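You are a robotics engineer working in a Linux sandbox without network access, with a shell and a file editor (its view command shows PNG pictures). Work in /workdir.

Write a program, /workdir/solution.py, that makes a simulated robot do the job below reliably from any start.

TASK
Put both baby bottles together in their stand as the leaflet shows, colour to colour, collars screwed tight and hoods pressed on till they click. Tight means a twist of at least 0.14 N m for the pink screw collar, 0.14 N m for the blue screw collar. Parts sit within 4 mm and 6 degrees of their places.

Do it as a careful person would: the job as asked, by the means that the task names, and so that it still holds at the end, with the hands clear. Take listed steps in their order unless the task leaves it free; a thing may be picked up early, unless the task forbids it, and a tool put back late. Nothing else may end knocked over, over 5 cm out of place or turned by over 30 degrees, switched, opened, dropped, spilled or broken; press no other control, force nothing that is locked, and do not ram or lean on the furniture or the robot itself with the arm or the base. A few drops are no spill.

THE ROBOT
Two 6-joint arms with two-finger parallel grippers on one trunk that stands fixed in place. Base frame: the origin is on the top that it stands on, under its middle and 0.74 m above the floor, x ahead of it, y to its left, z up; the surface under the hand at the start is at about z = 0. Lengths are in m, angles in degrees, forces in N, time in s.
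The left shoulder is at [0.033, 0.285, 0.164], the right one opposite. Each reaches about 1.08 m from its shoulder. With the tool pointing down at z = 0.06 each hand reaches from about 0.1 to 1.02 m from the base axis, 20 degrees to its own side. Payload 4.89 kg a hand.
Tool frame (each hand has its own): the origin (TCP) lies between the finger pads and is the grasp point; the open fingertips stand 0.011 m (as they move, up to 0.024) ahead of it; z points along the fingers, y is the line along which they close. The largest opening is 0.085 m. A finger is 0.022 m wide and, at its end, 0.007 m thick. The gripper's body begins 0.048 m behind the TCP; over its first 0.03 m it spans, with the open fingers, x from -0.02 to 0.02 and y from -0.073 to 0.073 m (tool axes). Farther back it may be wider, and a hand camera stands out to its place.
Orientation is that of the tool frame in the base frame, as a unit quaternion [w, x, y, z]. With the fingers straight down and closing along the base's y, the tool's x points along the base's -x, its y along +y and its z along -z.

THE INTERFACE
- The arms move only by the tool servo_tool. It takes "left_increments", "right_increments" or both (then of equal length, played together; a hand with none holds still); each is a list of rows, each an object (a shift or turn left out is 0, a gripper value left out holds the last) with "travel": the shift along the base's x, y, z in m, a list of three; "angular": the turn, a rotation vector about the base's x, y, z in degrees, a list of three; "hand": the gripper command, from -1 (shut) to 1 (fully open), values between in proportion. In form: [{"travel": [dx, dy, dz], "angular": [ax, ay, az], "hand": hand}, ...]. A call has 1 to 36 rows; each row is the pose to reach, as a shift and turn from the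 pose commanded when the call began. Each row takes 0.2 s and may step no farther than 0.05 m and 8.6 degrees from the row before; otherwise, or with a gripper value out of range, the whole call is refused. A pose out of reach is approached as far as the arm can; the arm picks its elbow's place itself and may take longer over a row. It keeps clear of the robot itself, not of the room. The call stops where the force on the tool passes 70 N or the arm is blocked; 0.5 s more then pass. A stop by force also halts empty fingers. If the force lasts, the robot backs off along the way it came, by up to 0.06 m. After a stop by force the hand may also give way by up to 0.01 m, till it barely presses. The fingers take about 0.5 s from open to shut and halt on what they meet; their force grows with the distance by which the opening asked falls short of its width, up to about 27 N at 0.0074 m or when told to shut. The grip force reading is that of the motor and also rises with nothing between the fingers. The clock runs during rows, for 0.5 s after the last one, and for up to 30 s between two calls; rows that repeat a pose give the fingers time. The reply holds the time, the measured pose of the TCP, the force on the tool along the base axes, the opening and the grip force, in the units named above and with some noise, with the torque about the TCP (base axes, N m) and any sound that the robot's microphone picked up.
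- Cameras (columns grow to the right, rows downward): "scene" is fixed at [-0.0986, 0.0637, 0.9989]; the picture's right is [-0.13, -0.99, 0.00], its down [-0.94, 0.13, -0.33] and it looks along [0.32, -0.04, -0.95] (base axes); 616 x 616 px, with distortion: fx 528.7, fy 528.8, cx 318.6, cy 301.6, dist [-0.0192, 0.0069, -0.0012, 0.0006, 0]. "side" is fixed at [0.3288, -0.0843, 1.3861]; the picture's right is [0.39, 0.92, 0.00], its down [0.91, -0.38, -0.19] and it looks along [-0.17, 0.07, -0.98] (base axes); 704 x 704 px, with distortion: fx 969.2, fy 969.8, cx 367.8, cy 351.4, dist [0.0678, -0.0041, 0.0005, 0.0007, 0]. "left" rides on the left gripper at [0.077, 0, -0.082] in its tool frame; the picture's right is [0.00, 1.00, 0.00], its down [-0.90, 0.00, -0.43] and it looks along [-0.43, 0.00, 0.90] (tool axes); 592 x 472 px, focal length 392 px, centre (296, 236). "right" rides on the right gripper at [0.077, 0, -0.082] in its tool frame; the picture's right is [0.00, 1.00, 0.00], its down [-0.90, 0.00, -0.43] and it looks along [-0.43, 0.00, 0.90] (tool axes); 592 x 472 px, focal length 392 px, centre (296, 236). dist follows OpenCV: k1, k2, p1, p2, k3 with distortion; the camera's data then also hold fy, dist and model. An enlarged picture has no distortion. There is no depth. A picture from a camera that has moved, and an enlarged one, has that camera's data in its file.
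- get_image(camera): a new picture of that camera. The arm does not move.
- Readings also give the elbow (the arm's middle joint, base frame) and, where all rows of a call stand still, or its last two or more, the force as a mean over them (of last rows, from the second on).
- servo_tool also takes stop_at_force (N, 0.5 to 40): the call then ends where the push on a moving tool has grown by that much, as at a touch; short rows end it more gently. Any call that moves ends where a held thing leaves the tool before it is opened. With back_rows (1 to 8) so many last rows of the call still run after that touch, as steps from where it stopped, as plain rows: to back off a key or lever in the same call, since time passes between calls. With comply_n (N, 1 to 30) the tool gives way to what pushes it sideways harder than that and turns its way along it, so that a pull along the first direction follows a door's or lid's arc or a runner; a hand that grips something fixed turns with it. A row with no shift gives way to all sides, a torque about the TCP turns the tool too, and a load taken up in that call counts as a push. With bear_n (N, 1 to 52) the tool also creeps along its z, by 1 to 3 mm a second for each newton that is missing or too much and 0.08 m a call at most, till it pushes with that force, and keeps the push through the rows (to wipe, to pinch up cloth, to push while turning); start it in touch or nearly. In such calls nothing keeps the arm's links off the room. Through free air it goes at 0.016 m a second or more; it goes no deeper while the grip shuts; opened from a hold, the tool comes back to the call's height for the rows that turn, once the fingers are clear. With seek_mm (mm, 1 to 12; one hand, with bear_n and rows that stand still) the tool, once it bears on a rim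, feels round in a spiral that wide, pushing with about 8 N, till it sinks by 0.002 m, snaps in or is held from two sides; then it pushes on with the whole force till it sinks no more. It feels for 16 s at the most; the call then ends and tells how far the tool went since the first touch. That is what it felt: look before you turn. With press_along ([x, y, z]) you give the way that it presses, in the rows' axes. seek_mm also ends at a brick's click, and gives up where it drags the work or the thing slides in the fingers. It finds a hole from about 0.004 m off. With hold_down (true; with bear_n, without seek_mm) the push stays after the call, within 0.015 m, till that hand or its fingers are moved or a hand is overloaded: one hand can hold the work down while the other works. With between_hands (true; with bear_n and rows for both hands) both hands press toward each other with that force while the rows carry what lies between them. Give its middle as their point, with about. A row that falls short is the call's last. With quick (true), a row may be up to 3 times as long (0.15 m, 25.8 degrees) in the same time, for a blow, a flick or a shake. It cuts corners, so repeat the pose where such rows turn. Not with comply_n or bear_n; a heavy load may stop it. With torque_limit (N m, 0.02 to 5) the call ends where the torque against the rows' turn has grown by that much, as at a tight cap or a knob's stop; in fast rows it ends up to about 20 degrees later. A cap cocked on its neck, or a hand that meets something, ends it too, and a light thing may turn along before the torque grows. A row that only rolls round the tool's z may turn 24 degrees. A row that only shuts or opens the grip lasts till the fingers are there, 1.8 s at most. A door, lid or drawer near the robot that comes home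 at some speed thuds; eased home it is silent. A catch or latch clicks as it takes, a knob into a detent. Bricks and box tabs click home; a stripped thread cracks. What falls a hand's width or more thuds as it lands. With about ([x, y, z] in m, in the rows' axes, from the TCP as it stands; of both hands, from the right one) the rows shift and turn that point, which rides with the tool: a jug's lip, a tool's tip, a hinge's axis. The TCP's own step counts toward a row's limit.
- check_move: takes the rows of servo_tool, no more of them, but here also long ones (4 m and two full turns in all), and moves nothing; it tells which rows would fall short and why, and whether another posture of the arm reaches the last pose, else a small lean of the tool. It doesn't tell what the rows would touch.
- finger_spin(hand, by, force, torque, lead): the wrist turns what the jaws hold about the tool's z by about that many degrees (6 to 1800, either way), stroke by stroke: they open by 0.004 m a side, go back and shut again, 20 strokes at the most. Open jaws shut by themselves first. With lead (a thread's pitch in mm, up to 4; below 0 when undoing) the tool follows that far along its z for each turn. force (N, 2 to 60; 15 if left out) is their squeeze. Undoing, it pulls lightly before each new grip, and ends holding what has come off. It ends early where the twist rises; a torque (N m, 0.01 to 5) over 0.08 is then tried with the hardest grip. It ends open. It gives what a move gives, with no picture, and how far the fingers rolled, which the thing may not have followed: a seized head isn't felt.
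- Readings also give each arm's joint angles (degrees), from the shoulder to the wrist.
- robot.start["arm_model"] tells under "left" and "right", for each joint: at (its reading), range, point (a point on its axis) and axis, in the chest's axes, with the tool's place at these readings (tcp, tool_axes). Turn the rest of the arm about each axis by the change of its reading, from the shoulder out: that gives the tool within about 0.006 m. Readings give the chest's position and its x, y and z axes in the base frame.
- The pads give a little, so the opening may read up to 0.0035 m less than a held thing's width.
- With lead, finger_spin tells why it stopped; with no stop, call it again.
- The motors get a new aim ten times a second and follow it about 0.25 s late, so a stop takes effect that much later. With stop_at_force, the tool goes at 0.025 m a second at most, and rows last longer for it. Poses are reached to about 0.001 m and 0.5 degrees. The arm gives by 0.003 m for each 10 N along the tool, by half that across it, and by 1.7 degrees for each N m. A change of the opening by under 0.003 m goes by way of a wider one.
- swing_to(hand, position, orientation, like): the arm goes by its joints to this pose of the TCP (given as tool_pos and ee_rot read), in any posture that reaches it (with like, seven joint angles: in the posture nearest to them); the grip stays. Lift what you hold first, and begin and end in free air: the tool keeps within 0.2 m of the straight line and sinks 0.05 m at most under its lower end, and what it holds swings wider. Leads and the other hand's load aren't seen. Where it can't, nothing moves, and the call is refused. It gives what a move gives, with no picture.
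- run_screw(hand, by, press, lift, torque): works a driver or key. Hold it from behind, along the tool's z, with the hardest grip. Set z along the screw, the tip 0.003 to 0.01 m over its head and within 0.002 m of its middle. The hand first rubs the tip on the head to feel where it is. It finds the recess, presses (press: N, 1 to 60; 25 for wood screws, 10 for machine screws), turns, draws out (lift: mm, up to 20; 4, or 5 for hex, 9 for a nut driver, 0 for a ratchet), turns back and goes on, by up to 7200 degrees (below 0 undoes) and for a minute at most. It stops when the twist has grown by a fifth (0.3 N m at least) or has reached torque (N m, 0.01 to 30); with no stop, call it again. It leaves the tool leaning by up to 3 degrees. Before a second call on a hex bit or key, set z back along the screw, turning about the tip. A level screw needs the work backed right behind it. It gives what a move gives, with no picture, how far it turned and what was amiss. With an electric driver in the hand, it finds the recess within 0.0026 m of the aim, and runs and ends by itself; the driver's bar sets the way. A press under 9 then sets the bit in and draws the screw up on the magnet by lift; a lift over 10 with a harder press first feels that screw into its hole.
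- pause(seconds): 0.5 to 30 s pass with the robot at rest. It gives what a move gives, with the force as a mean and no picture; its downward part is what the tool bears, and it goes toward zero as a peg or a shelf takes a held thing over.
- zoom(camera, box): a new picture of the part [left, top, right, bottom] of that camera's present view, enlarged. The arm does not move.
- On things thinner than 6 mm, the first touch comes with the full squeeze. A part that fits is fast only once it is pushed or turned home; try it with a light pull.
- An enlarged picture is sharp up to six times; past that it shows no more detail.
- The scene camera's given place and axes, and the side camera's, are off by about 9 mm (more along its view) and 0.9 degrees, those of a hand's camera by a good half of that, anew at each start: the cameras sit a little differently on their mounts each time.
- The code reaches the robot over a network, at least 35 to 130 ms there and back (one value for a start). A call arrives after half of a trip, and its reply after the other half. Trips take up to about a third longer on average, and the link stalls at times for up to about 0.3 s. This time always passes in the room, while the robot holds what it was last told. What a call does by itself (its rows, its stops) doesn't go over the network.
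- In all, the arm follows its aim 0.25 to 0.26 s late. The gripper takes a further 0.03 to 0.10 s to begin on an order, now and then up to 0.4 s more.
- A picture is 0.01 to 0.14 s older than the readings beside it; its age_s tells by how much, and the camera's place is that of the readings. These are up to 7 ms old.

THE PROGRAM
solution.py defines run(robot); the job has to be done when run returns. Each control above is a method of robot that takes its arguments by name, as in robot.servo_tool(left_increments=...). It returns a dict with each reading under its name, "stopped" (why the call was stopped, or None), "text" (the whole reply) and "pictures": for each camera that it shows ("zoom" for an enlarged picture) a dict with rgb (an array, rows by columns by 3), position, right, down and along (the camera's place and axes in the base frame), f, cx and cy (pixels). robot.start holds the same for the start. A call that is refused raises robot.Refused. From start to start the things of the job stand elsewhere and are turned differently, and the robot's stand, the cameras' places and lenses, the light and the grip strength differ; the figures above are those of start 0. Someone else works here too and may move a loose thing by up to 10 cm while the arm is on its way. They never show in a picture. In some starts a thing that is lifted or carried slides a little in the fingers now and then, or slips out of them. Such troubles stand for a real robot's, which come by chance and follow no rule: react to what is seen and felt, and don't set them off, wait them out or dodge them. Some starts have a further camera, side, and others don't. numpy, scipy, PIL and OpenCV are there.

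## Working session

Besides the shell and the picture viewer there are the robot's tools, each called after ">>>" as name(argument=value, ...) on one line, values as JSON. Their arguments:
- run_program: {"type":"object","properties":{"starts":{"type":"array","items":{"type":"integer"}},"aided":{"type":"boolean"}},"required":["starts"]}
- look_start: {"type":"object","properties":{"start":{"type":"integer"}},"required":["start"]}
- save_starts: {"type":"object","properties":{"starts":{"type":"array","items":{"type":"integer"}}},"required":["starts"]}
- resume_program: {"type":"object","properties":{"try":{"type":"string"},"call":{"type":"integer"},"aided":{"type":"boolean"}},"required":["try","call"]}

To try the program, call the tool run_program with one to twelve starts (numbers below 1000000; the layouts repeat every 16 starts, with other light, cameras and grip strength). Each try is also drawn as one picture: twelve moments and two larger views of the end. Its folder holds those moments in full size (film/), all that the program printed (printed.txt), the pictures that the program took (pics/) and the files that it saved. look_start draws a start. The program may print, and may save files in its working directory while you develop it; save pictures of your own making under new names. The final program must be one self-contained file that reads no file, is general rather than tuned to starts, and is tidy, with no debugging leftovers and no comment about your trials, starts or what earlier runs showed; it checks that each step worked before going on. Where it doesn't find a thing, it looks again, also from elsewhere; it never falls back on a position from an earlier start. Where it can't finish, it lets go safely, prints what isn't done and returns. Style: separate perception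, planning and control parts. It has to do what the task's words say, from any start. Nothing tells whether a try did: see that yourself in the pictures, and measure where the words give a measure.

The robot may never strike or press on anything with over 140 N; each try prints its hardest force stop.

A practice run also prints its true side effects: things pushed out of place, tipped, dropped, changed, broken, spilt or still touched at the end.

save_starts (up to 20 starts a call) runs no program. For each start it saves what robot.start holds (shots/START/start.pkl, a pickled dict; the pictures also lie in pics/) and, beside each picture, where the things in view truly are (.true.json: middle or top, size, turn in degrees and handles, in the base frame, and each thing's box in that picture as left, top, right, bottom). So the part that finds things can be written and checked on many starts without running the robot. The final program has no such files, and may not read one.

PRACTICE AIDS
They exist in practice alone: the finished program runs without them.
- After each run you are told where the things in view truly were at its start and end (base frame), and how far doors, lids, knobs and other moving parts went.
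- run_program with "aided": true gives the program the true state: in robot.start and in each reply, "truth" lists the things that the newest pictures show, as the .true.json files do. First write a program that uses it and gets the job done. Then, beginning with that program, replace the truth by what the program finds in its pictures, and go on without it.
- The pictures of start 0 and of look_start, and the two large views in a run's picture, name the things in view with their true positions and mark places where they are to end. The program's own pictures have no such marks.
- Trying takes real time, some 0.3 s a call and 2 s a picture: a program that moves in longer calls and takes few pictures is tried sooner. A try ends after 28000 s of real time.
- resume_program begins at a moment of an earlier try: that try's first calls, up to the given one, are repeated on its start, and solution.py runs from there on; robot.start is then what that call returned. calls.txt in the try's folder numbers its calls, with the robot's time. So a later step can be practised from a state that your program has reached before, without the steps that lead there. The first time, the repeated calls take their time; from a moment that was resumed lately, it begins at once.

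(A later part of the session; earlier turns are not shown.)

```bash
cd /workdir; cat src/x14.py src/z_dev.py; cat dev.sh mkcore.sh build.sh; cat off.py; cat feas6.py
```

```text
# practice harness: lay each kind on its side, forget it, and let the job recover it
_rng=np.random.default_rng()
_c=COLOURS[_rng.integers(2)]
PLAN=[('bottle',_c),('vent',_c)]+[(k,COLOURS[_rng.integers(2)]) for k in('hood','teat','collar')]
ST=dict(toppled=set(),tries=0,done=set())
def topple(J,k,c):
    part=min(J.world.loose(k,c),key=lambda p:_rng.random()); PL=J.planner
    def goals(p,seat):
        for i in range(40):
            g=lying(k,part.colour,part.foot*(1,1,0)+np.r_[_rng.normal(size=2)*(0.03+0.002*i+0.04*(k=='vent')),0],_rng.uniform(0,360),TILTS[k][0]-(20 if k in('teat',) else 0))
            pts=g.foot+np.linspace(0,g.shape.height,6)[:,None]*g.axis
            if pts[:,0].min()>-0.03 and min(f(pts).min() for f in J.world.solids([part])+MAST+ARM_BASES)>0.035:
                g.foot=g.foot+(0.004 if k in('bottle','hood','collar') else 0.02)*UP; yield g
    PL.goals=goals
    try: J.take(part,J.world.seat(k,c))
    finally: del PL.goals
    ST['toppled'].add(k); J.set_down(); J.world.parts.remove(part); log('TOPPLED',part.name,mm(part.middle),part.axis); ST['tries']=0
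    raise Moved('toppled')
def step(J,k,c):
    ST['tries']+=1
    if ST['tries']>3: log('GIVE UP',k); ST['done'].add(k); ST['tries']=0; return
    if k not in ST['toppled']: topple(J,k,c)
    if k in('bottle','vent'): J.fit(k,c)
    else:
        loose=J.world.loose(k,c)
        if len(loose)<1+(k=='teat'): raise Trouble('not found '+k)
        part=min(loose,key=lambda p:(not p.fallen,p is not ST.get('p'))); ST['p']=part
        for _ in range(4):
            direct=J.take(part,J.world.seat(k,c)); J.set_down()
            if direct: break
    log('RECOVERED',k,ST['tries']); ST['done'].add(k); ST['tries']=0
def open_steps(J):
    return [(k,partial(step,J,k,c)) for k,c in PLAN if k not in ST['done'] and (k!='vent' or J.world.has('bottle',c))][:1]
Job.open_steps=open_steps
TRIES=12
_stock=Job.take_stock
Job.take_stock=lambda J,views=(),least_rounds=1:_stock(J,views,max(1,least_rounds-1))


import builtins,pickle,copy,sys,traceback,time as _time
np.set_printoptions(precision=4,suppress=True,linewidth=200)
_log=open('log.txt','w')
_now=[0.0]
def log(*a): builtins.print(f'{_now[0]:6.1f}',*a,file=_log,flush=True)
def _kind(n): return next((v for a,v in {'baby':'bottle','vent':'vent','teat':'teat','collar':'collar','hood':'hood'}.items() if a in n),None)
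def mm(x): return np.round(np.asarray(x)*1000,1)
class Spy:
    """dev: records calls, notes things that jump"""
    def __init__(s,robot): s.r=robot; s.start=robot.start; s.pics=[]; s.truth=list(robot.start.get('truth',[])); s.rd=dict(robot.start); s.n=0; s.tag=None; s.job=None
    def __getattr__(s,name):
        if name=='Refused': return s.r.Refused
        f=getattr(s.r,name)
        def g(**k):
            r=f(**k); s.n+=1
            if 't' in r: _now[0]=r['t']; s.rd.update(r)
            extra=[l for l in r['text'].split('\n') if not l.startswith(('left_','right_','chest','t:','left joints','right joints','head pan'))]
            if name in('servo_tool','pause') and any(extra) and not all(('as much as was asked' in l or 'torque grew' in l or 'so far' in l) for l in extra): log('  #',s.n,' / '.join(l for l in extra if 'as much as was asked' not in l)[:200])
            if 'truth' in r: s.merge(r['truth'])
            if r['pictures']:
                fr=sys._getframe(1); names=[]
                while fr and len(names)<6: names.append(fr.f_code.co_name); fr=fr.f_back
                J=s.job; cam=k.get('camera')
                state=dict(mount=(J.eyes.mounts[cam].place,J.eyes.mounts[cam].axes),cast=J.eyes.casts[cam],wells=dict(J.world.wells),rack=J.world.rack,leaflet=J.world.leaflet,parts=[(p.kind,p.colour,p.foot.copy(),p.axis.copy(),p.well,p.fallen) for p in J.world.parts],load=J.load and (J.world.parts.index(J.load.part),J.load.grip.foot,J.load.grip.axis)) if cam in SIDES else None
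                s.pics.append(dict(n=s.n,t=_now[0],tag='survey' if 'get_bearings' in names or 'look_round' in names else names[1:4],cam=cam,state=state,meta={c:{a:b for a,b in p.items() if a!='rgb'} for c,p in r['pictures'].items()},truth=[dict(t) for t in s.truth],rd={a:b for a,b in s.rd.items() if a.startswith(('left_','right_'))}))
                pickle.dump(s.pics,open('pics.pkl','wb'))
            return r
        return g
    def merge(s,T):
        free=list(range(len(s.truth)))
        pairs=sorted((np.linalg.norm(np.subtract(t['centre'],s.truth[i]['centre'])),j,i) for j,t in enumerate(T) for i in free if s.truth[i]['name']==t['name'])
        done=set()
        for d,j,i in pairs:
            if j in done or i not in free: continue
            t=T[j]
            twins=sum(o['name']==t['name'] for o in s.truth)
            if d>0.03 and twins<2 and _kind(t['name']) in('vent','teat'): continue
            near2=min(np.linalg.norm(np.subtract(t['centre'],s.rd[h+'_tool_pos'])) for h in SIDES)
            if d>0.004 and near2>0.075: log('  JUMP',s.n,t['name'],s.truth[i]['centre'],'->',t['centre'],'tilt',t['tilt'],'hand dist %.2f'%near2)
            s.truth[i]=t; done.add(j); free.remove(i)
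        s.truth+= [t for j,t in enumerate(T) if j not in done]
    def err(s,part):
        c=part.foot+part.axis*part.shape.height/2
        T=[t for t in s.truth if _kind(t['name'])==part.kind and (part.colour not in COLOURS or part.colour in t['name'])]
        if not T: return ''
        t=min(T,key=lambda t:np.linalg.norm(c-t['centre'])); return f"err {mm(c-t['centre'])} tilt {np.degrees(np.arccos(part.axis[2].clip(-1,1))):.1f}({t['tilt']})"
def wrap(owner,name,after=None,before=None):
    f=owner[name] if isinstance(owner,dict) else getattr(owner,name)
    def g(*a,**k):
        if before: before(*a,**k)
        r=f(*a,**k)
        if after: after(r,*a,**k)
        return r
    if isinstance(owner,dict): owner[name]=g
    else: setattr(owner,name,g)
_run=run
def run(robot):
    spy=Spy(robot); t0=_time.time(); G=globals(); last={'p':np.zeros(3)}
    wrap(Job,'__init__',lambda r,J,_:setattr(spy,'job',J))
    wrap(G,'fit_part',lambda r,*a,**k:last.update(s=r,best=max(last.get('best',0),r.score)))
    def sc(): return '%.2f/%.2f'%(last['s'].score,last['s'].seen)
    Trouble.__init__=lambda self,m:(Exception.__init__(self,m),log('TROUBLE',spy.n,m))[0]
    wrap(G,'calibrate',lambda r,*a:log('calibrate misfit %.2f'%r[2]))
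    wrap(Eyes,'take_stock',lambda r,E,V,*a,**k:log('stock',r,len(V),[(p.name+'*'*p.fallen+'^'*bool(p.well),spy.err(p)) for p in E.world.parts if p.fallen or not spy.err(p) or np.abs(np.array(spy.err(p)[5:].split(']')[0].split(),float)).max()>3.5][:4] if spy.truth else [(p.name,mm(p.middle)) for p in E.world.parts if p.fallen],len(E.world.parts)))
    wrap(Eyes,'locate',lambda r,E,v,p:log('   locate',len(spy.pics)-1,p.name,r,sc(),mm(p.foot),spy.err(p)))
    wrap(Eyes,'in_hand',lambda r,E,v,p,g:log('   hand',len(spy.pics)-1,'%.2f'%last['best'],None if r is None else mm(r.foot-g.foot),spy.err(p),'w',mm(v.opening)),lambda *a:last.update(best=0))
    wrap(Eyes,'target',lambda r,E,v,c:log('   target %.2f/%.2f'%(r.score,r.seen),mm(r.foot-(E.world.stack(c)[-1].foot if len(E.world.stack(c))>1 else E.world.wells[c]))[:2]))
    wrap(Planner,'taking',lambda r,W,p,g:W is spy.job.planner and log('TAKE',spy.n,p.name+'*'*p.fallen,mm(p.middle),*((r.side,'to',r.goal.well or ('lying' if r.goal.fallen else 'upright'),mm(r.goal.middle[:2]),'lean %.0f tool %.0f merit %.1f'%(np.degrees(np.arctan2(-r.grip.axis[0],-r.grip.axis[2])),np.degrees(np.arccos(-r.rot[2,2].clip(-1,1))),1000*r.merit)) if r else ())))
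    wrap(Planner,'screwing',lambda r,W,c:log('SCREW',spy.n,c,*((r.side,r.position,r.rot[:,2],np.degrees([r.start,r.end]),'merit %.1f'%(1000*r.merit)) if r else ())))
    wrap(World,'move_stand',None,lambda W,w:log('STAND MOVED',mm(w['pink']-W.wells['pink']),mm(w['blue']-W.wells['blue'])))
    wrap(Job,'slide_home',lambda r,J,p,rot:log('  home',r,mm(J.load.arm.position-p),J.load.arm.sounds),lambda J,p,rot:last.update(p=p))
    wrap(Arm,'line',lambda r,A,*a,**k:k.get('stop_at_force') in(4,14,30) and log('   lower',k['stop_at_force'],mm(A.position-last['p']),not r,A.read('wrist_force')))
    wrap(Arm,'roll',lambda r,A,ang,pace,tr,**k:k and (r[1] or pace==1) and log('   roll %.0f'%np.degrees(last.update(tot=last.get('tot',0)+r[0]) or last['tot']),r[1],pace,A.read('torque'),A.read('wrist_force')) or (k and not(r[1] or pace==1) and last.update(tot=last.get('tot',0)+r[0])))
    wrap(Job,'screw',None,lambda *a:last.update(tot=0))
    CALLS=[]
    wrap(Arm,'play',lambda r,A,rows,**k:CALLS.append(dict(n=spy.n,side=A.side,last=rows[-1],rows=len(rows),opt=k,stopped=r['stopped'],text=r['text'],aim0=last['aim0'],aim=A.aim,pos={h:np.array(r[h+'_tool_pos']) for h in SIDES},rot=A.rot,by=sys._getframe(2).f_code.co_name)),lambda A,*a,**k:last.update(aim0=A.aim.copy()))
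    def shots(J):
        for c in ('scene','side'):
            try: spy.get_image(camera=c)
            except Exception: pass
    wrap(Job,'free_hands',None,shots)
    try: _run(spy)
    except Exception as e:
        log('FAILED',traceback.format_exc()[-900:]); builtins.print('FAILED',repr(e)[:200])
    pickle.dump(CALLS,open('calls.pkl','wb'))
    log('real',_time.time()-t0,'cpu',_time.process_time())
cd /workdir; sh mkcore.sh; ./build.sh core.py src/z_dev.py
cd /workdir; cat src/a_head.py src/b_kin.py src/b2_parts.py src/c1_fit.py src/c2_find.py src/d_plan.py src/e_ctl.py src/f_job.py > core.py
#!/bin/bash
# usage: build.sh files...  -> solution.py
cd /workdir; cat "$@" > solution.py; python3 -m py_compile solution.py
"""offline views from an unlogged run; mounts from a logged run of the same start"""
from core import *
import json,pickle,glob
np.set_printoptions(precision=4,suppress=True,linewidth=200)
def setup(logged):
    P=pickle.load(open(logged+'/pics.pkl','rb')); M={}
    for s in SIDES:
        Q=[p for p in P if p['cam']==s]
        M[s]=(Mount(*Q[0]['state']['mount']),Mount(*Q[-1]['state']['mount']),Q[-1]['state']['cast'])
    return M
def view(f,M,opening=0.085):
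    side=f.split('_')[-1][:-4]; nom,cal,cast=M[side]
    j=json.load(open(f[:-4]+'.json')); j['rgb']=cv2.cvtColor(cv2.imread(f),cv2.COLOR_BGR2RGB)
    A=np.column_stack([j[k] for k in('right','down','along')]); R=Rotation.from_matrix(A@nom.axes.T).as_matrix()
    v=View(j,np.array(j['position'])-R@nom.place,R,opening,cal); v.cast=cast; return v
def draw(v,parts,s=2):
    im=cv2.resize(cv2.cvtColor(v.rgb,cv2.COLOR_RGB2BGR),None,fx=s,fy=s)
    for p in parts:
        F=upright_to(p.axis); o=PROFILES[p.kind].outline((v.origin-p.foot)@F,p.colour)
        for q in (v.project(p.foot+o.points@F.T)+0.5)*s: cv2.circle(im,tuple(int(x) for x in q),1,(0,255,0),-1)
    return im
from tw import *
import time,sys,collections,pickle
np.set_printoptions(precision=3,suppress=True,linewidth=200)
def state(s,k,rng):
    W=layout(s); PL=Planner(W,{a:type('A',(),dict(joints=PARKS[0])) for a in SIDES})
    for q in W.parts: q.foot[2]=q.shape.rests
    for kk in ORDER[:ORDER.index(k)]:
        for c in COLOURS:
            p=W.loose(kk,c)[0]; p.foot=W.wells[c]+p.shape.seat*UP; p.well=c
    c=COLOURS[rng.integers(2)]; p=W.loose(k,c)[0]; home=p.foot*(1,1,0); S=W.solids([p])+MAST+ARM_BASES
    def gap(q):
        h=np.linspace(0,q.shape.height,12); F=upright_to(q.axis); a=np.linspace(0,6.28,16)
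        pts=q.foot+h[:,None,None]*q.axis+(PROFILES[k].radius_at(np.clip(h,0.001,h[-1]-0.002))[:,None,None]*(np.cos(a)[:,None]*F[:,0]+np.sin(a)[:,None]*F[:,1]))
        return min(f(pts.reshape(-1,3)).min() for f in S)
    while True:
        h=rng.uniform(0,360); d=turn(2,np.radians(h))[:,0]
        place=home+(0.05*d if k=='bottle' else 0)+np.r_[rng.normal(size=2)*(0.05 if k=='vent' else 0.025),0]
        q=lying(k,p.colour,place,h,TILTS[k][0])
        if gap(q)>0: break
    roll=np.cross(UP,d)*rng.choice([-1,1]); hit=False
    for _ in range(int(rng.uniform(0,{'vent':0.02,'teat':0.03,'bottle':0.1}.get(k,0.2))/0.003)):
        n=replace(q,foot=q.foot+0.003*roll)
        if gap(n)<0: hit=True; break
        q=n
    p.foot,p.axis,p.fallen=q.foot,q.axis,True
    return W,PL,p,c,hit
if __name__=='__main__':
  rng=np.random.default_rng(int(sys.argv[1])); R=collections.defaultdict(list)
  for k in sys.argv[2:]:
    t=time.time()
    for s in range(16):
        W,PL,p,c,hit=state(s,k,rng)
        if p.middle[0]<-0.12: R[k].append('off'); continue
        m=PL.taking(p,PL.goals(p,W.seat(k,c)))
        R[k].append((f"{m.side[0]}{'S' if m.goal.well else 'L' if m.goal.fallen else 'U'}{np.degrees(np.arccos(-m.grip.axis[2])):.0f}/{np.degrees(np.arccos(-m.rot[2,2])):.0f}" if m else f'NONE{len(list(PL.grasps(p)))}{p.middle[:2].round(2)}')+'*'*hit)
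    print(k,*R[k],'%.1fs'%((time.time()-t)/16),flush=True)
```

```bash
cd /workdir; cat src/c2_find.py
```

```text
# ======================================================================================
# Perception: finding the things
# ======================================================================================
PROFILES = {kind: Lathe(np.array(corners) / 1000, clear_from) for kind, clear_from, corners in (
    ("bottle", 41.5 / 1000, [(27, 0), (29.1, 2.9), (29.1, 41.5), (29, 90.4), (27.4, 97.8), (23.3, 105), (22.5, 121.3)]),
    ("vent", np.inf, [(4.1, 0), (4.5, 62), (17, 62), (17, 68), (21.8, 68), (21.8, 69.6), (8.4, 70), (8.4, 83), (7.4, 84)]),
    ("teat", np.inf, [(21.9, 0), (21.9, 2.3), (18.2, 3), (18.5, 8.1), (16.9, 15.5), (12.7, 21.8), (7.3, 27.1), (6.2, 30.7),
                      (6, 36.1), (6.8, 41.3), (5.7, 45), (2.4, 47.2)]),
    ("collar", np.inf, [(27.8, 0), (28, 0.9), (27.8, 20), (23.5, 20), (23.6, 24.9), (22.4, 26.2)]),
    ("hood", np.inf, [(27.2, 0), (27.4, 12), (27, 23.7), (25.6, 35.4), (21, 46.8), (13, 50), (5, 51)]))}
RING_RADIUS = 0.038
RING = Lathe([(RING_RADIUS, STAND_TOP - 0.0001), (RING_RADIUS, STAND_TOP)])
# Where each kind shows as a round patch from above: height over the table, inner and outer radius.
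PATCHES = {"bottle": (0.075, 0.0, 0.032), "vent": (0.086, 0.0, 0.022), "teat": (0.01, 0.0, 0.021),
           "collar": (0.02, 0.0, 0.028), "hood": (0.03, 0.0, 0.028), "ring": (STAND_TOP, 0.028, RING_RADIUS)}
# The tilts at which a fallen part comes to rest: on its own first, then propped up by something.
TILTS = {"bottle": (90, 72, 54), "vent": (75, 50, 25, 0), "teat": (111,), "collar": (90,), "hood": (96,)}
COLOURED_AT = {"bottle": 0.02, "vent": 0.066, "teat": 0.012, "collar": 0.013, "hood": 0.025}
WOOD_CHROMA = np.array([0.186, 0.325])
GRID_STEP = 0.003
TABLE_GRID = np.moveaxis(np.mgrid[-0.12:0.6:GRID_STEP, -0.6:0.6:GRID_STEP, 0:1], 0, -1)[:, :, 0]
SHIFTS = np.eye(6)[:3]
SURE = 0.4


def wood_cast(views):
    """A camera's colour cast, from the table top that fills most of its pictures."""
    pixels = np.vstack([chroma(view.rgb[::4, ::4])[view.free[::4, ::4] > 0] for view in views])
    wood = np.median(pixels[pixels[:, 1] > np.median(pixels[:, 1]) - 0.05], 0)
    return wood - WOOD_CHROMA


def colour_peaks(views, colour, patch, count, solids=()):
    """Places on the table over which the pictures show a patch of this colour, likeliest first."""
    level, inner, outer = patch
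    points = TABLE_GRID + level * UP
    radius = np.hypot(*np.mgrid[-18:19, -18:19]) * GRID_STEP
    inside, around = (radius >= inner) & (radius <= outer), (radius > outer + 0.004) & (radius < outer + 0.014)
    kernel = np.float32(inside / inside.sum() - 0.7 * around / around.sum())
    responses = [cv2.filter2D(np.float32(view.shows(points) * tint(view.likeness(view.sample(view.project(points)), colour))),
                              -1, kernel) for view in views]
    response = np.sort(responses, 0)[-2:].mean(0)
    peaks = (response == ndimage.maximum_filter(response, 9)) & (response > 0.06)
    places = TABLE_GRID[peaks][np.argsort(-response[peaks])]
    for solid in solids:
        places = places[solid(places + 0.01 * UP) > 0.005]
    return places[:count]


def hidden_by(view, parts, floor=-np.inf):
    """A test for points that lie behind one of the parts or below a level."""
    def hidden(points):
        result = points[:, 2] < floor
        for part in parts:
            if segment_distance(part.middle, view.origin, points).min() < 0.07:
                frame = upright_to(part.axis)
                result |= PROFILES[part.kind].pierced((points - part.foot) @ frame, (view.origin - part.foot) @ frame, True)
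        return result
    return hidden


def fit_part(view, part, freedom, search, others=(), in_air=False):
    """Fit a part's outline, starting from where it is thought to be."""
    floor = STAND_TOP if part.well else RACK_TOP if part.in_rack and not in_air else -np.inf
    return fit_outline(view, lambda origin: PROFILES[part.kind].outline(origin, part.colour), part.foot,
                       upright_to(part.axis), freedom, search,
                       hidden_by(view, [other_part for other_part in others if other_part is not part], floor))


def fit_ring(view, colour, well, freedom, search, others=()):
    return fit_outline(view, lambda origin: RING.outline(origin, colour), well, np.eye(3), freedom, search,
                       hidden_by(view, others))


def find_stand(views, world):
    """The two wells, where the pictures best show both rings the right distance apart; None if they do not."""
    guesses = [world.wells] if world.wells else []
    for view in views:
        rings = [[fit_ring(view, colour, seed, SHIFTS[:2] * 0.02, 0.015)
                  for seed in colour_peaks([view], colour, PATCHES["ring"], 3)] for colour in COLOURS]
        guesses += [{"pink": pink.foot, "blue": blue.foot} for pink, blue in itertools.product(*rings)
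                    if min(pink.weight, blue.weight) > SURE
                    and abs(np.linalg.norm(pink.foot - blue.foot) - WELL_SPACING) < 0.008]

    def support(wells):
        stacked = [replace(part, foot=part.foot + wells[part.well] - world.wells[part.well])
                   for part in world.parts if part.well]
        return min(sum(fit_ring(view, colour, wells[colour], SHIFTS[:2] * 0.002, 0.004, stacked).weight ** 2
                       for view in views) for colour in COLOURS)

    return max(guesses, key=support, default=None)


def wells_at(pose):
    along = WELL_SPACING / 2 * turn(2, pose[2])[:, 0]
    middle = np.array([*pose[:2], 0.0])
    return {"pink": middle - along, "blue": middle + along}


def stand_pose(wells):
    pink, blue = (wells[colour] for colour in COLOURS)
    return np.array([*(pink + blue)[:2] / 2, np.arctan2(*(blue - pink)[1::-1])])


def calibrate(views, mount, wells):
    """The camera's mount and the wells that agree best with the rings in all pictures, and the misfit in pixels."""
    rings = [(view, colour, fit_ring(view, colour, wells[colour], SHIFTS * 0.02, 0.025))
             for view in views for colour in COLOURS]
    rings = [(view, colour, ring.edges) for view, colour, ring in rings if ring.score > 0.6 and ring.seen > 0.5]
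    if len(rings) < 5:
        return mount, wells, np.inf

    def misfits(x):
        moved, places = mount.shifted(x[:6]), wells_at(x[6:])
        rows = []
        for view, colour, edges in rings:
            origin = view.position + view.rot @ moved.place
            rays = np.column_stack([(edges - view.centre) / view.f, np.ones(len(edges))]) @ (view.rot @ moved.axes).T
            depth = (STAND_TOP - origin[2]) / rays[:, 2]
            radius = np.linalg.norm((origin + rays * depth[:, None] - places[colour])[:, :2], axis=1)
            rows.append((radius - RING_RADIUS) * view.f / depth)
        return rows

    x = least_squares(lambda x: np.concatenate(misfits(x) + [x[:3] / 0.0025, x[3:6] / 0.005]),
                      np.concatenate([np.zeros(6), stand_pose(wells)]), loss="soft_l1", f_scale=0.5, x_scale=0.001).x
    return mount.shifted(x[:6]), wells_at(x[6:]), max(np.median(np.abs(row)) for row in misfits(x))


def find_leaflet(views):
    """Pose of the leaflet, from where its pale face ends against the table; None if it is not seen."""
    pale = [tint(view.likeness(view.rgb, "pale")) for view in views]
    slope = np.array([LEAFLET_DEPTH, 0.0, LEAFLET_HEIGHT]) / np.hypot(LEAFLET_DEPTH, LEAFLET_HEIGHT)
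    sideways = np.array([0.0, 1.0, 0.0])
    edge = [(y * sideways, slope, (1, 0, 0)) for y in np.linspace(-0.19, 0.19, 12)]
    edge += [(sign * LEAFLET_WIDTH / 2 * sideways + s * slope, -sign * sideways, -sign * sideways)
             for sign in (-1, 1) for s in (0.02, 0.04, 0.06, 0.08)]
    points, inward, backward = np.swapaxes(np.array(edge, float), 0, 1)

    def contrast(poses, gap):
        probes = np.stack([points + gap * inward, points - gap * backward])
        probes = np.einsum("nij,abj->nabi", turn(2, poses[:, 2]), probes) + poses[:, None, None] * (1, 1, 0)
        total, count = 0.0, 0
        for view, image in zip(views, pale):
            column, row = view.cell(probes)
            shown = view.shows(probes).all(1)
            values = image[row, column]
            total, count = total + shown * (values[:, 0] - values[:, 1]), count + shown
        return np.mean(total / np.maximum(count, 1), 1)

    pose, score = np.array([0.38, 0.0, 0.0]), 0.0
    for step, counts in ((0.016, (12, 22, 7)), (0.006, (3, 4, 3)), (0.002, (3, 3, 3))):
        axes = [np.arange(-n, n + 1) * size for n, size in zip(counts, (step, step, 5 * step))]
        poses = pose + np.array(list(itertools.product(*axes)))
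        scores = np.concatenate([contrast(chunk, 1.5 * step) for chunk in np.array_split(poses, len(poses) // 2000 + 1)])
        pose, score = poses[np.argmax(scores)], scores.max()
    return pose if score > 0.3 else None


def lowest_point(part):
    down = part.axis[2] * part.axis - UP
    points = part.foot + PROFILES[part.kind].corners @ (down / (np.linalg.norm(down) + 1e-9), part.axis)
    return points[np.argmin(points[:, 2])]


def move_part(part, foot, axis):
    """Give a part a new pose; one that has fallen over stays on the table."""
    part.foot, part.axis = foot, axis / np.linalg.norm(axis)
    if part.fallen:
        part.foot = foot - lowest_point(part)[2] * UP
    return part


def lying(kind, colour, place, heading, tilt):
    """A fallen part with its most coloured stretch over this place."""
    axis = turn(2, np.radians(heading)) @ turn(1, np.radians(tilt)) @ UP
    return move_part(Part(kind, colour, place, fallen=True), place - COLOURED_AT[kind] * axis, axis)


def play_of(part, size):
    """The motions that are open to a part where it rests."""
    if part.well:
        return SHIFTS * size * 2 / 3
    turns = [(part.middle, 2 * size / part.shape.height * UP), (lowest_point(part), 10 * size * np.cross(UP, part.axis))]
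    return np.vstack([SHIFTS[:2] * size] + [[*np.cross(spin, part.foot - pivot), *spin] for pivot, spin in turns * part.fallen])


def confirm(views, part, others):
    """Move a guessed part to where the pictures agree on it; returns how well the best two bear it out."""
    def sightings(size, search):
        fits = [fit_part(view, part, play_of(part, size), search, others) for view in views if view.shows(part.middle)]
        return sorted(fits, key=lambda fit: -fit.weight)

    rough = sightings(0.01, 0.015)[:2]
    if not rough or rough[0].weight < SURE:
        return 0.0
    move_part(part, *np.average([(fit.foot, fit.axis) for fit in rough], 0, [fit.weight ** 4 for fit in rough]))
    fine = sightings(0.0005, 0.0)
    return sum(fit.weight for fit in fine[:2]) / 2 * ramp(max([fit.coloured for fit in fine], default=0), 0.2, 0.5)


def standing_guesses(views, kind, colour, solids):
    shade, count = ("pale", 14) if kind == "bottle" else (colour, 5)
    return [Part(kind, colour, seed + SHAPES[kind].rests * UP) for seed in colour_peaks(views, shade, PATCHES[kind], count, solids)]


def fallen_guesses(views, kind, colour, solids):
    """For each patch of its colour, the ways that a part would best lie there."""
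    guesses = []
    for tilt in TILTS[kind]:
        model = lying(kind, colour, 0 * UP, 0, tilt)
        for seed in colour_peaks(views, colour, ((model.foot + COLOURED_AT[kind] * model.axis)[2], 0.0, 0.02), 4, solids):
            parts = [lying(kind, colour, seed, heading, tilt) for heading in range(0, 360, 30)]
            for view in sorted(views, key=lambda view: view.shows(np.array([part.middle for part in parts])).sum())[-2:]:
                best = max((fit_part(view, part, play_of(part, 0.01), 0.012) for part in parts), key=lambda fit: fit.weight)
                guesses.append(move_part(replace(model), best.foot, best.axis))
    return guesses


def find_parts(views, wanted, world, fallen_too, seated):
    """Parts for the wanted (kind, colour) pairs, no two in one place; those that no picture shows are left out.

    They are sought on the table and at the places on the bottles that are given as seated.
    """
    solids = world.solids() + MAST + ARM_BASES
    guessers = [(standing_guesses, 1.0)] + fallen_too * [(fallen_guesses, 0.85)]
    guesses = [(trust * confirm(views, guess, world.parts), guess) for name in dict.fromkeys(wanted)
               for guesser, trust in guessers for guess in guesser(views, *name, solids)]
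    guesses += [(confirm(views, guess, world.parts) * world.sits(guess), guess) for guess in seated]
    places, table, scores = [], {}, np.zeros((len(wanted), len(guesses)))
    for score, guess in sorted(guesses, key=lambda pair: -pair[0]):
        place = next((i for i, middle in enumerate(places) if np.linalg.norm((guess.middle - middle)[:2]) < 0.035), len(places))
        places[place:place + 1] = places[place:place + 1] or [guess.middle]
        for row, name in enumerate(wanted):
            if name == (guess.kind, guess.colour) and score > max(0.75 * SURE, scores[row, place]):
                scores[row, place], table[row, place] = score, guess
    return [table[cell] for cell in zip(*linear_sum_assignment(-scores ** 2)) if cell in table]


def find_in_hand(view, part, grip):
    """How a part sits between the fingers, starting from how it was last held; None if it is not there."""
    x, y, z = view.rot.T
    pads = view.position + (finger_reach(part.shape.width) - part.shape.bite) * z
    best = None
    tilts = [0 * y] + [sign * tilt for tilt in (0.15 * y, 0.1 * x, 0.35 * y) for sign in (1, -1)]
    for tilt, slide in itertools.product(tilts, (0.0, 0.008)):
        swing = Rotation.from_rotvec(tilt).as_matrix()
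        axis = swing @ view.rot @ grip.axis
        guess = replace(part, foot=pads + swing @ (view.position + view.rot @ grip.foot - pads) - slide * axis, axis=axis)
        freedom = np.array([[*shift, 0, 0, 0] for shift in (0.003 * x, 0.0015 * y, 0.003 * z)]
                           + [[*np.cross(pivot, guess.foot - pads), *pivot] for pivot in (0.03 * y, 0.015 * x)])
        sighting = fit_part(view, guess, freedom, 0.005, in_air=True)
        if best is None or sighting.score > best.score + 0.03:
            best = sighting
        if best.score > 0.7:
            break
    return Grip((best.foot - view.position) @ view.rot, best.axis @ view.rot) if best.score > SURE * 0.75 else None


class Eyes:
    """Takes pictures with the hands' cameras and keeps the world up to date with them."""

    def __init__(self, robot, arms, world):
        self.robot, self.arms, self.world = robot, arms, world
        self.casts = {side: np.zeros(2) for side in SIDES}
        self.mounts = {}
        for side, arm in arms.items():
            picture = robot.start["pictures"][side]
            axes = arm.rot.T @ np.column_stack([picture[name] for name in ("right", "down", "along")])
            self.mounts[side] = Mount((picture["position"] - arm.position) @ arm.rot, Rotation.from_matrix(axes).as_matrix())

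    def look(self, side):
        arm = self.arms[side]
        view = View(self.robot.get_image(camera=side)["pictures"][side], arm.position, arm.rot, arm.width, self.mounts[side])
        view.cast = self.casts[side]
        return view

    def first_sight(self, side, views):
        """Learn a camera's colour cast and roughly where stand and leaflet are; True if the stand was seen."""
        self.casts[side] = wood_cast(views)
        for view in views:
            view.cast = self.casts[side]
        if self.world.leaflet is None:
            self.world.leaflet = find_leaflet(views)
        self.world.wells = find_stand(views, World()) or self.world.wells
        return bool(self.world.wells)

    def calibrate(self, side, views):
        mount, wells, misfit = calibrate(views, self.mounts[side], self.world.wells)
        if misfit > 1.0:
            return False
        self.mounts[side], self.world.wells = mount, wells
        for view in views:
            view.place_camera(mount)
        return True

    def take_stock(self, views, fallen_too, offered=()):
        """Find everything anew in pictures from above; True if nothing is missing.

        Offered are the (kind, colour) pairs of parts that have been brought to their bottle and may be on it.
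        """
        world = self.world
        leaflet, wells = find_leaflet(views), find_stand(views, world)
        if leaflet is not None:
            world.leaflet = leaflet
        if max(np.linalg.norm(wells[colour] - world.wells[colour]) for colour in COLOURS) > 0.003:
            world.move_stand(wells)
        stacked = [part for part in world.parts if part.well]
        wanted = [(kind, OWN_COLOUR.get(kind, colour)) for kind in ORDER for colour in COLOURS if not world.has(kind, colour)]
        seated = [world.seat(*name) for name in offered if not world.has(*name)]
        found = find_parts(views, wanted, World(world.wells, stacked, None, world.leaflet), fallen_too, seated)
        world.move_rack([part for part in found if part.in_rack])
        world.parts = stacked + found
        return len(found) == len(wanted) and world.leaflet is not None

    def locate(self, view, part):
        """Measure a part from near by; True if it is about where it was."""
        sighting = fit_part(view, part, play_of(part, 0.006), 0.01, self.world.parts)
        if sighting.weight > SURE:
            move_part(part, sighting.foot, sighting.axis)
        return sighting.weight > SURE

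    def in_hand(self, view, part, grip):
        grip = find_in_hand(view, part, grip)
        if grip:
            grip.place(part, view.position, view.rot)
        return grip

    def target(self, view, colour):
        """What the next part has to meet, seen past the part in the hand: the well, or the top of its stack."""
        stack, parts = self.world.stack(colour), self.world.parts
        if len(stack) > 1:
            return fit_part(view, stack[-1], SHIFTS[:2] * 0.005, 0.01, parts)
        return fit_ring(view, colour, self.world.wells[colour], SHIFTS[:2] * 0.005, 0.01, parts)
```

```bash
cd /workdir; for s in 16 17 18 19 20 21 22 23 24 25 26; do echo "== $s"; grep -E "TOPPLED|RECOVERED|GIVE UP|TROUBLE|Trouble" runs/028_start$s/log.txt | cut -c1-170 | head -24; done
```

```text
== 16
  83.0 TROUBLE 40 no clear path for the right arm
  84.4 TROUBLE 43 no clear path for the right arm
  85.7 TROUBLE 46 no clear path for the right arm
  87.0 TROUBLE 49 no clear path for the right arm
  88.3 TROUBLE 52 no clear path for the right arm
  89.6 TROUBLE 55 no clear path for the right arm
  90.9 TROUBLE 58 no clear path for the right arm
  92.2 TROUBLE 61 no clear path for the right arm
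  93.5 TROUBLE 64 no clear path for the right arm
  94.8 TROUBLE 67 no clear path for the right arm
  96.1 TROUBLE 70 no clear path for the right arm
  97.4 TROUBLE 73 no clear path for the right arm
  98.7 TROUBLE 76 no clear path for the right arm
== 17
 101.9 TOPPLED blue bottle [218.9 185.1  33.1] [-0.5981  0.8014  0.    ]
 101.9 TROUBLE 46 toppled
 250.0 RECOVERED bottle 1
 291.3 TOPPLED green vent [243.2 134.4  34.8] [-0.3971  0.8805  0.2588]
 291.3 TROUBLE 119 toppled
 382.9 TROUBLE 157 the green vent and its place cannot be made out
 486.1 TROUBLE 198 the green vent and its place cannot be made out
 622.5 TROUBLE 258 the green vent and its place cannot be made out
 742.7 GIVE UP vent
 795.5 TROUBLE 328 no way to set the blue hood down
 797.1 TROUBLE 331 no way to set the blue hood down
 798.4 TROUBLE 334 no way to set the blue hood down
 799.8 TROUBLE 337 no way to set the blue hood down
 801.2 TROUBLE 340 no way to set the blue hood down
 802.5 TROUBLE 343 no way to set the blue hood down
 803.8 TROUBLE 346 no way to set the blue hood down
 805.2 TROUBLE 349 no way to set the blue hood down
 806.5 TROUBLE 352 no way to set the blue hood down
 807.8 TROUBLE 355 no way to set the blue hood down
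 809.1 TROUBLE 358 no way to set the blue hood down
 810.5 TROUBLE 361 no way to set the blue hood down
 811.8 TROUBLE 364 no way to set the blue hood down
== 18
  90.5 TROUBLE 41 no clear path for the left arm
 105.8 TROUBLE 44 no clear path for the left arm
 121.2 TROUBLE 47 no clear path for the left arm
 137.3 TROUBLE 50 no clear path for the left arm
 152.8 TROUBLE 53 no clear path for the left arm
 168.4 TROUBLE 56 no clear path for the left arm
 182.9 TROUBLE 59 no clear path for the left arm
 197.2 TROUBLE 62 no clear path for the left arm
 212.9 TROUBLE 65 no clear path for the left arm
 228.9 TROUBLE 68 no clear path for the left arm
 245.4 TROUBLE 71 no clear path for the left arm
 262.0 TROUBLE 74 no clear path for the left arm
 278.0 TROUBLE 77 no clear path for the left arm
== 19
  97.1 TOPPLED blue bottle [120.1 155.6  33.1] [ 0.9997 -0.0257  0.    ]
  97.1 TROUBLE 44 toppled
 178.1 TROUBLE 72 the fingers did not get to the blue bottle
 309.7 RECOVERED bottle 2
 343.5 TOPPLED green vent [269.8 420.6  34.8] [-0.7421 -0.6184  0.2588]
 343.5 TROUBLE 143 toppled
 457.9 TROUBLE 189 the green vent slipped out of the fingers
 539.2 TROUBLE 225 the green vent and its place cannot be made out
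 669.3 TROUBLE 281 the green vent and its place cannot be made out
 780.5 GIVE UP vent
 826.9 TROUBLE 349 no way to set the blue hood down
 828.4 TROUBLE 352 no way to set the blue hood down
 829.6 TROUBLE 355 no way to set the blue hood down
 830.9 TROUBLE 358 no way to set the blue hood down
 832.1 TROUBLE 361 no way to set the blue hood down
 833.3 TROUBLE 364 no way to set the blue hood down
 834.5 TROUBLE 367 no way to set the blue hood down
 835.8 TROUBLE 370 no way to set the blue hood down
 837.0 TROUBLE 373 no way to set the blue hood down
 838.3 TROUBLE 376 no way to set the blue hood down
 839.5 TROUBLE 379 no way to set the blue hood down
 840.7 TROUBLE 382 no way to set the blue hood down
 842.0 TROUBLE 385 no way to set the blue hood down
== 20
 109.7 TOPPLED blue bottle [232.5 165.3  33.1] [-0.9384  0.3456  0.    ]
 109.7 TROUBLE 47 toppled
 272.8 RECOVERED bottle 1
 321.3 TOPPLED green vent [127.2 215.8  34.8] [0.691  0.6749 0.2588]
 321.3 TROUBLE 121 toppled
 530.3 TROUBLE 195 the green vent and its place cannot be made out
 650.7 TROUBLE 236 the green vent and its place cannot be made out
 815.8 TROUBLE 294 the green vent and its place cannot be made out
 996.9 GIVE UP vent
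1031.8 TROUBLE 354 no clear path for the left arm
1116.3 TOPPLED pink hood [ 172.9 -346.7   30.7] [ 0.8702 -0.4814 -0.1045]
1116.3 TROUBLE 376 toppled
1119.7 TROUBLE 381 no clear path for the right arm
1119.7 TROUBLE 381 no clear path for the left arm
1138.5 TROUBLE 385 not found hood
1141.7 TROUBLE 390 no clear path for the right arm
1141.7 TROUBLE 390 no clear path for the left arm
1163.5 TROUBLE 394 not found hood
1166.7 TROUBLE 399 no clear path for the right arm
1166.7 TROUBLE 399 no clear path for the left arm
1188.3 TROUBLE 403 not found hood
1191.4 TROUBLE 408 no clear path for the right arm
1191.4 TROUBLE 408 no clear path for the left arm
1211.0 GIVE UP hood
== 21
  75.2 TROUBLE 33 the pink bottle is no longer where it was
 143.6 TROUBLE 56 the pink bottle is no longer where it was
 212.1 TROUBLE 79 the pink bottle is no longer where it was
 272.9 GIVE UP bottle
 332.7 TOPPLED blue hood [ 215.1 -305.9   30.7] [ 0.6512 -0.7517 -0.1045]
 332.7 TROUBLE 129 toppled
 421.5 TROUBLE 162 the blue hood slipped out of the fingers
 617.7 TROUBLE 224 the fingers did not get to the blue hood
 746.4 TROUBLE 279 no way to grasp the blue hood
 874.2 GIVE UP hood
 935.1 TOPPLED yellow teat [179.2 338.1  41.5] [-0.5258 -0.8504 -0.0175]
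 935.1 TROUBLE 350 toppled
1143.2 TROUBLE 414 the fingers did not get to the yellow teat
1353.0 TROUBLE 479 the fingers did not get to the yellow teat
1533.1 TROUBLE 544 the fingers did not get to the yellow teat
1635.4 GIVE UP teat
1699.7 TOPPLED blue collar [  84.2 -131.4   32. ] [0.3284 0.9446 0.    ]
1699.7 TROUBLE 616 toppled
1942.8 RECOVERED collar 1
== 22
  98.1 TOPPLED pink bottle [ 363.3 -238.6   33.1] [ 0.3851 -0.9229  0.    ]
  98.1 TROUBLE 44 toppled
 197.2 TROUBLE 81 the pink bottle is no longer where it was
 286.9 RECOVERED bottle 2
 316.4 TOPPLED green vent [296.7 387.2  34.8] [-0.0605  0.964   0.2588]
 316.4 TROUBLE 134 toppled
 435.9 TROUBLE 185 the green vent and its place cannot be made out
 532.7 TROUBLE 224 the green vent and its place cannot be made out
 664.1 TROUBLE 281 the green vent and its place cannot be made out
 786.1 GIVE UP vent
 831.3 TROUBLE 349 no way to set the pink hood down
 832.9 TROUBLE 352 no way to set the pink hood down
 834.2 TROUBLE 355 no way to set the pink hood down
 835.5 TROUBLE 358 no way to set the pink hood down
 836.9 TROUBLE 361 no way to set the pink hood down
 838.2 TROUBLE 364 no way to set the pink hood down
 839.5 TROUBLE 367 no way to set the pink hood down
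 840.9 TROUBLE 370 no way to set the pink hood down
 842.2 TROUBLE 373 no way to set the pink hood down
 843.5 TROUBLE 376 no way to set the pink hood down
 844.9 TROUBLE 379 no way to set the pink hood down
 846.2 TROUBLE 382 no way to set the pink hood down
 847.6 TROUBLE 385 no way to set the pink hood down
== 23
  97.2 TROUBLE 44 the pink bottle slipped out of the fingers
 100.9 TROUBLE 49 no clear path for the right arm
 195.1 TROUBLE 80 no clear path for the left arm
 198.7 TROUBLE 86 no clear path for the left arm
 202.3 TROUBLE 92 no clear path for the left arm
 205.9 TROUBLE 98 no clear path for the left arm
 209.5 TROUBLE 104 no clear path for the left arm
 213.0 TROUBLE 110 no clear path for the left arm
 216.6 TROUBLE 116 no clear path for the left arm
 220.2 TROUBLE 122 no clear path for the left arm
 223.8 TROUBLE 128 no clear path for the left arm
 227.4 TROUBLE 134 no clear path for the left arm
 231.0 TROUBLE 140 no clear path for the left arm
 234.6 TROUBLE 146 no clear path for the left arm
 234.6 TROUBLE 146 no clear path for the right arm
== 24
  97.3 TOPPLED pink bottle [ 257.2 -286.6   33.1] [ 0.1936 -0.9811  0.    ]
  97.3 TROUBLE 43 toppled
 220.6 RECOVERED bottle 1
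 256.9 TOPPLED green vent [301.8 319.1  34.8] [-0.7058 -0.6595  0.2588]
 256.9 TROUBLE 111 toppled
 349.4 TROUBLE 149 the green vent and its place cannot be made out
 451.2 TROUBLE 190 the green vent and its place cannot be made out
 582.0 TROUBLE 247 the green vent and its place cannot be made out
 700.0 GIVE UP vent
 761.1 TOPPLED pink hood [ 195.7 -265.9   30.7] [ 0.5702 -0.8149 -0.1045]
 761.1 TROUBLE 320 toppled
 885.2 RECOVERED hood 1
 908.0 TROUBLE 381 no clear path for the right arm
 909.3 TROUBLE 384 no clear path for the right arm
 910.6 TROUBLE 387 no clear path for the right arm
 912.0 TROUBLE 390 no clear path for the right arm
 913.3 TROUBLE 393 no clear path for the right arm
 914.6 TROUBLE 396 no clear path for the right arm
 915.9 TROUBLE 399 no clear path for the right arm
 917.2 TROUBLE 402 no clear path for the right arm
 918.6 TROUBLE 405 no clear path for the right arm
 919.9 TROUBLE 408 no clear path for the right arm
 921.2 TROUBLE 411 no clear path for the right arm
 922.5 TROUBLE 414 no clear path for the right arm
== 25
  96.9 TOPPLED pink bottle [ 260.4 -143.9   33.1] [-0.1366  0.9906  0.    ]
  96.9 TROUBLE 43 toppled
 241.8 RECOVERED bottle 1
 287.3 TOPPLED green vent [302.4 335.2  34.8] [-0.827   0.4992  0.2588]
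 287.3 TROUBLE 111 toppled
 428.8 TROUBLE 157 the green vent slipped out of the fingers
 553.6 RECOVERED vent 2
 571.0 TROUBLE 207 no way to set the pink hood down
 572.6 TROUBLE 210 no way to set the pink hood down
 574.0 TROUBLE 213 no way to set the pink hood down
 575.6 TROUBLE 216 no way to set the pink hood down
 577.0 TROUBLE 219 no way to set the pink hood down
 578.2 TROUBLE 222 no way to set the pink hood down
 579.4 TROUBLE 225 no way to set the pink hood down
 580.5 TROUBLE 228 no way to set the pink hood down
 581.7 TROUBLE 231 no way to set the pink hood down
 582.9 TROUBLE 234 no way to set the pink hood down
 584.1 TROUBLE 237 no way to set the pink hood down
 585.3 TROUBLE 240 no way to set the pink hood down
 586.5 TROUBLE 243 no way to set the pink hood down
== 26
 150.1 TOPPLED pink bottle [ 298.7 -232.4   33.1] [-0.9811  0.1937  0.    ]
 150.1 TROUBLE 60 toppled
 304.3 RECOVERED bottle 1
 332.5 TOPPLED green vent [553.9 409.4  34.8] [-0.9439 -0.2051  0.2588]
 332.5 TROUBLE 147 toppled
 365.5 TROUBLE 167 no way to grasp the green vent
 427.1 TROUBLE 187 no way to grasp the green vent
 565.4 TROUBLE 239 the green vent and its place cannot be made out
 682.7 GIVE UP vent
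 739.8 TOPPLED pink hood [ 194.5 -253.1   30.7] [ 0.5138  0.8515 -0.1045]
 739.8 TROUBLE 311 toppled
 857.6 RECOVERED hood 1
 889.0 TOPPLED yellow teat [141.8 204.3  41.5] [-0.9943  0.1055 -0.0175]
 889.0 TROUBLE 377 toppled
1011.8 RECOVERED teat 1
1051.4 TOPPLED pink collar [167.5 106.9  32. ] [-0.6549  0.7557  0.    ]
1051.4 TROUBLE 447 toppled
1168.5 RECOVERED collar 1
```

```bash
cd /workdir; for s in 16 18 23; do echo "== $s"; head -40 runs/028_start$s/log.txt | cut -c1-200 | grep -v "^.......calibrate" | head -22; done; echo; grep -B12 -m1 "no way to set" runs/028_start25/log.txt | cut -c1-200;  grep -B8 -m1 "no clear path" runs/028_start24/log.txt | cut -c1-200
```

```text
== 16
  56.1 stock True 6 [] 10
  56.1 TAKE 30 pink bottle [ 231.5 -214.9   61. ] right to lying [ 223.5 -304.9] lean -50 tool 50 merit 7.5
  73.0    locate 10 pink bottle True 0.94/1.00 [ 231.1 -214.3    0. ] err [ 0.1 -0.3  0. ] tilt 0.0(0)
  74.3    locate 11 pink bottle True 0.94/1.00 [ 231.1 -214.3    0. ] err [ 0.1 -0.3  0. ] tilt 0.0(0)
  83.0    hand 12 0.86 [0.3 0.5 1.4] err [-0.4  0.3 -0.2] tilt 0.3(0) w 56.0
  83.0 TROUBLE 40 no clear path for the right arm
  84.4 TROUBLE 43 no clear path for the right arm
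  85.7 TROUBLE 46 no clear path for the right arm
  87.0 TROUBLE 49 no clear path for the right arm
  88.3 TROUBLE 52 no clear path for the right arm
  89.6 TROUBLE 55 no clear path for the right arm
  90.9 TROUBLE 58 no clear path for the right arm
  92.2 TROUBLE 61 no clear path for the right arm
  93.5 TROUBLE 64 no clear path for the right arm
  94.8 TROUBLE 67 no clear path for the right arm
  96.1 TROUBLE 70 no clear path for the right arm
  97.4 TROUBLE 73 no clear path for the right arm
  98.7 TROUBLE 76 no clear path for the right arm
 102.8 real 180.25187969207764 cpu 15.010687024
== 18
  56.5 stock True 6 [] 10
  56.5 TAKE 29 pink bottle [ 277.9 -184.    61. ] left to lying [ 303.7 -232.5] lean 50 tool 50 merit 3.2
  77.9    locate 10 pink bottle True 0.63/0.49 [ 280.2 -186.7    0. ] err [ 0.2 -0.7  0. ] tilt 0.0(0)
  79.3    locate 11 pink bottle True 0.57/0.67 [ 280.2 -186.6    0. ] err [ 0.2 -0.6  0. ] tilt 0.0(0)
  88.1    hand 12 0.70 [ 0.1 -0.3  0.5] err [ 0.2 -0.5  0.5] tilt 0.7(0) w 58.0
  90.5 TROUBLE 41 no clear path for the left arm
 105.8 TROUBLE 44 no clear path for the left arm
 121.2 TROUBLE 47 no clear path for the left arm
 137.3 TROUBLE 50 no clear path for the left arm
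 152.8 TROUBLE 53 no clear path for the left arm
 168.4 TROUBLE 56 no clear path for the left arm
 182.9 TROUBLE 59 no clear path for the left arm
 197.2 TROUBLE 62 no clear path for the left arm
 212.9 TROUBLE 65 no clear path for the left arm
 228.9 TROUBLE 68 no clear path for the left arm
 245.4 TROUBLE 71 no clear path for the left arm
 262.0 TROUBLE 74 no clear path for the left arm
 278.0 TROUBLE 77 no clear path for the left arm
 300.8 real 866.365166425705 cpu 199.98717422
== 23
  55.5 stock True 6 [] 10
  55.5 TAKE 30 pink bottle [ 212.5 -238.9   61. ] left to lying [ 219.  -239.1] lean -60 tool 60 merit -4.6
  79.2    locate 10 pink bottle True 0.89/0.38 [ 212.3 -238.4    0. ] err [0.3 0.6 0. ] tilt 0.0(0)
  80.5    locate 11 pink bottle True 0.85/0.38 [ 212.2 -238.1    0. ] err [0.2 0.9 0. ] tilt 0.0(0)
  89.1    hand 12 0.71 [-1.2 -0.6  0.5] err [ 0.2  0.2 -0.6] tilt 0.2(0) w 56.5
  97.2   # 44 heard: thud / stopped in row 15 (left hand): the held thing left the tool; the commanded pose is now the measured one
  97.2   JUMP 44 pink bottle hood [0.07, -0.242, 0.026] -> [0.064, -0.242, 0.026] tilt 0 hand dist 0.16
  97.2   JUMP 44 pink baby bottle [0.217, -0.275, 0.134] -> [0.17, -0.212, 0.029] tilt 90 hand dist 0.10
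  97.2 TROUBLE 44 the pink bottle slipped out of the fingers
 100.9 TROUBLE 49 no clear path for the right arm
 136.6 stock True 6 [('pink bottle*', 'err [-0.2 -0.4  0.1] tilt 90.2(90)')] 10
 136.6 TAKE 65 pink bottle* [ 169.8 -211.4   29.1] left to upright [ 200. -260.] lean -70 tool 28 merit -25.2
 177.1    locate 21 pink bottle True 0.78/1.00 [ 230.1 -206.3   29.1] err [-0.7 -0.7  0.3] tilt 89.8(90)
 178.4    locate 22 pink bottle True 0.82/1.00 [ 230.5 -206.6   30.7] err [-0.2 -0.8  0.5] tilt 91.1(90)
 186.4    hand 23 0.58 [ 0.6 -0.4  1.3] err [-0.3 -0.4 -0.8] tilt 90.3(90) w 57.8
 193.5   # 78 left hand out of reach, approached as far as the arm can: row 12 (row 12: the arm would meet the robot's body; short by 0.004 m and 2.0 degrees)
 194.3   # 79 left hand out of reach, approached as far as the arm can: row 1 (row 1: the arm would meet the robot's body; short by 0.009 m and 5.0 degrees)
 195.1   # 80 left hand out of reach, approached as far as the arm can: row 1 (row 1: the arm would meet the robot's body; short by 0.008 m and 5.0 degrees)
 195.1 TROUBLE 80 no clear path for the left arm
 197.1   # 84 left hand out of reach, approached as far as the arm can: row 1 (row 1: the arm would meet the robot's body; short by 0.009 m and 5.0 degrees)
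 197.9   # 85 left hand out of reach, approached as far as the arm can: row 1 (row 1: the arm would meet the robot's body; short by 0.008 m and 5.0 degrees)
 198.7   # 86 left hand out of reach, approached as far as the arm can: row 1 (row 1: the arm would meet the robot's body; short by 0.008 m and 5.0 degrees)

 525.3    locate 54 green vent True 0.93/0.86 [248.4 406.2   4. ] err [-0.   0.6 -0.4] tilt 75.4(75)
 531.3    hand 55 0.94 [-0.   0.3  0.2] err [0.6 0.5 0.4] tilt 75.1(76) w 16.9
 541.1    hand 56 0.97 [ 0.1  0.1 -0. ] err [-0.5  0.   0.5] tilt 0.0(1) w 16.9
 541.1    target 0.88/0.48 [0.4 0.5]
 550.6    lower 4 [-0.2  0.3  0.5] True [ 0.5 -0.6  0.1]
 550.6   home True [-0.2  0.3  0.5] 
 553.6    locate 57 green vent True 0.99/1.00 [121.9  82.   63.1] err [-0.1 -0.  -0.9] tilt 0.0(0)
 553.6 RECOVERED vent 2
 553.6 TAKE 197 pink hood [ 176.1 -192.6   25.5] right to lying [ 178.6 -208.8] lean -60 tool 60 merit -4.8
 561.6    locate 58 pink hood True 0.94/0.67 [ 175.8 -192.9    0. ] err [-0.2  0.1 -0.5] tilt 0.0(0)
 562.9    locate 59 pink hood True 0.98/0.69 [ 175.8 -192.5    0. ] err [-0.2  0.5 -0.5] tilt 0.0(0)
 571.0    hand 60 0.69 [3.5 0.6 3.1] err [-1.4  0.3  1.3] tilt 8.0(0) w 53.5
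 571.0 TROUBLE 207 no way to set the pink hood down
 866.1    locate 115 pink hood True 0.98/1.00 [ 203.7 -275.4    0. ] err [-0.3  0.6 -0.5] tilt 0.0(0)
 874.4    hand 116 0.99 [ 0.5  0.2 -0.4] err [-0.3  1.  -0.3] tilt 0.3(0) w 54.3
 882.2    lower 4 [   5.  -270.8  -71.3] True [ 0.6 -0.1  0.8]
 885.2 RECOVERED hood 1
 885.2 TAKE 369 yellow teat [164.  302.6  23.5] right to lying [129.2 271.1] lean -50 tool 50 merit -0.0
 896.3    locate 117 yellow teat True 0.72/1.00 [164.1 302.4   0. ] err [ 0.1  0.4 -0.5] tilt 0.0(0)
 897.9    locate 118 yellow teat True 0.68/0.99 [163.8 302.6   0. ] err [-0.2  0.6 -0.5] tilt 0.0(0)
 904.2    hand 119 0.73 [ 0.7 -0.   0.8] err [ 0.2 -0.2 -0.6] tilt 0.2(0) w 12.9
 908.0 TROUBLE 381 no clear path for the right arm
```

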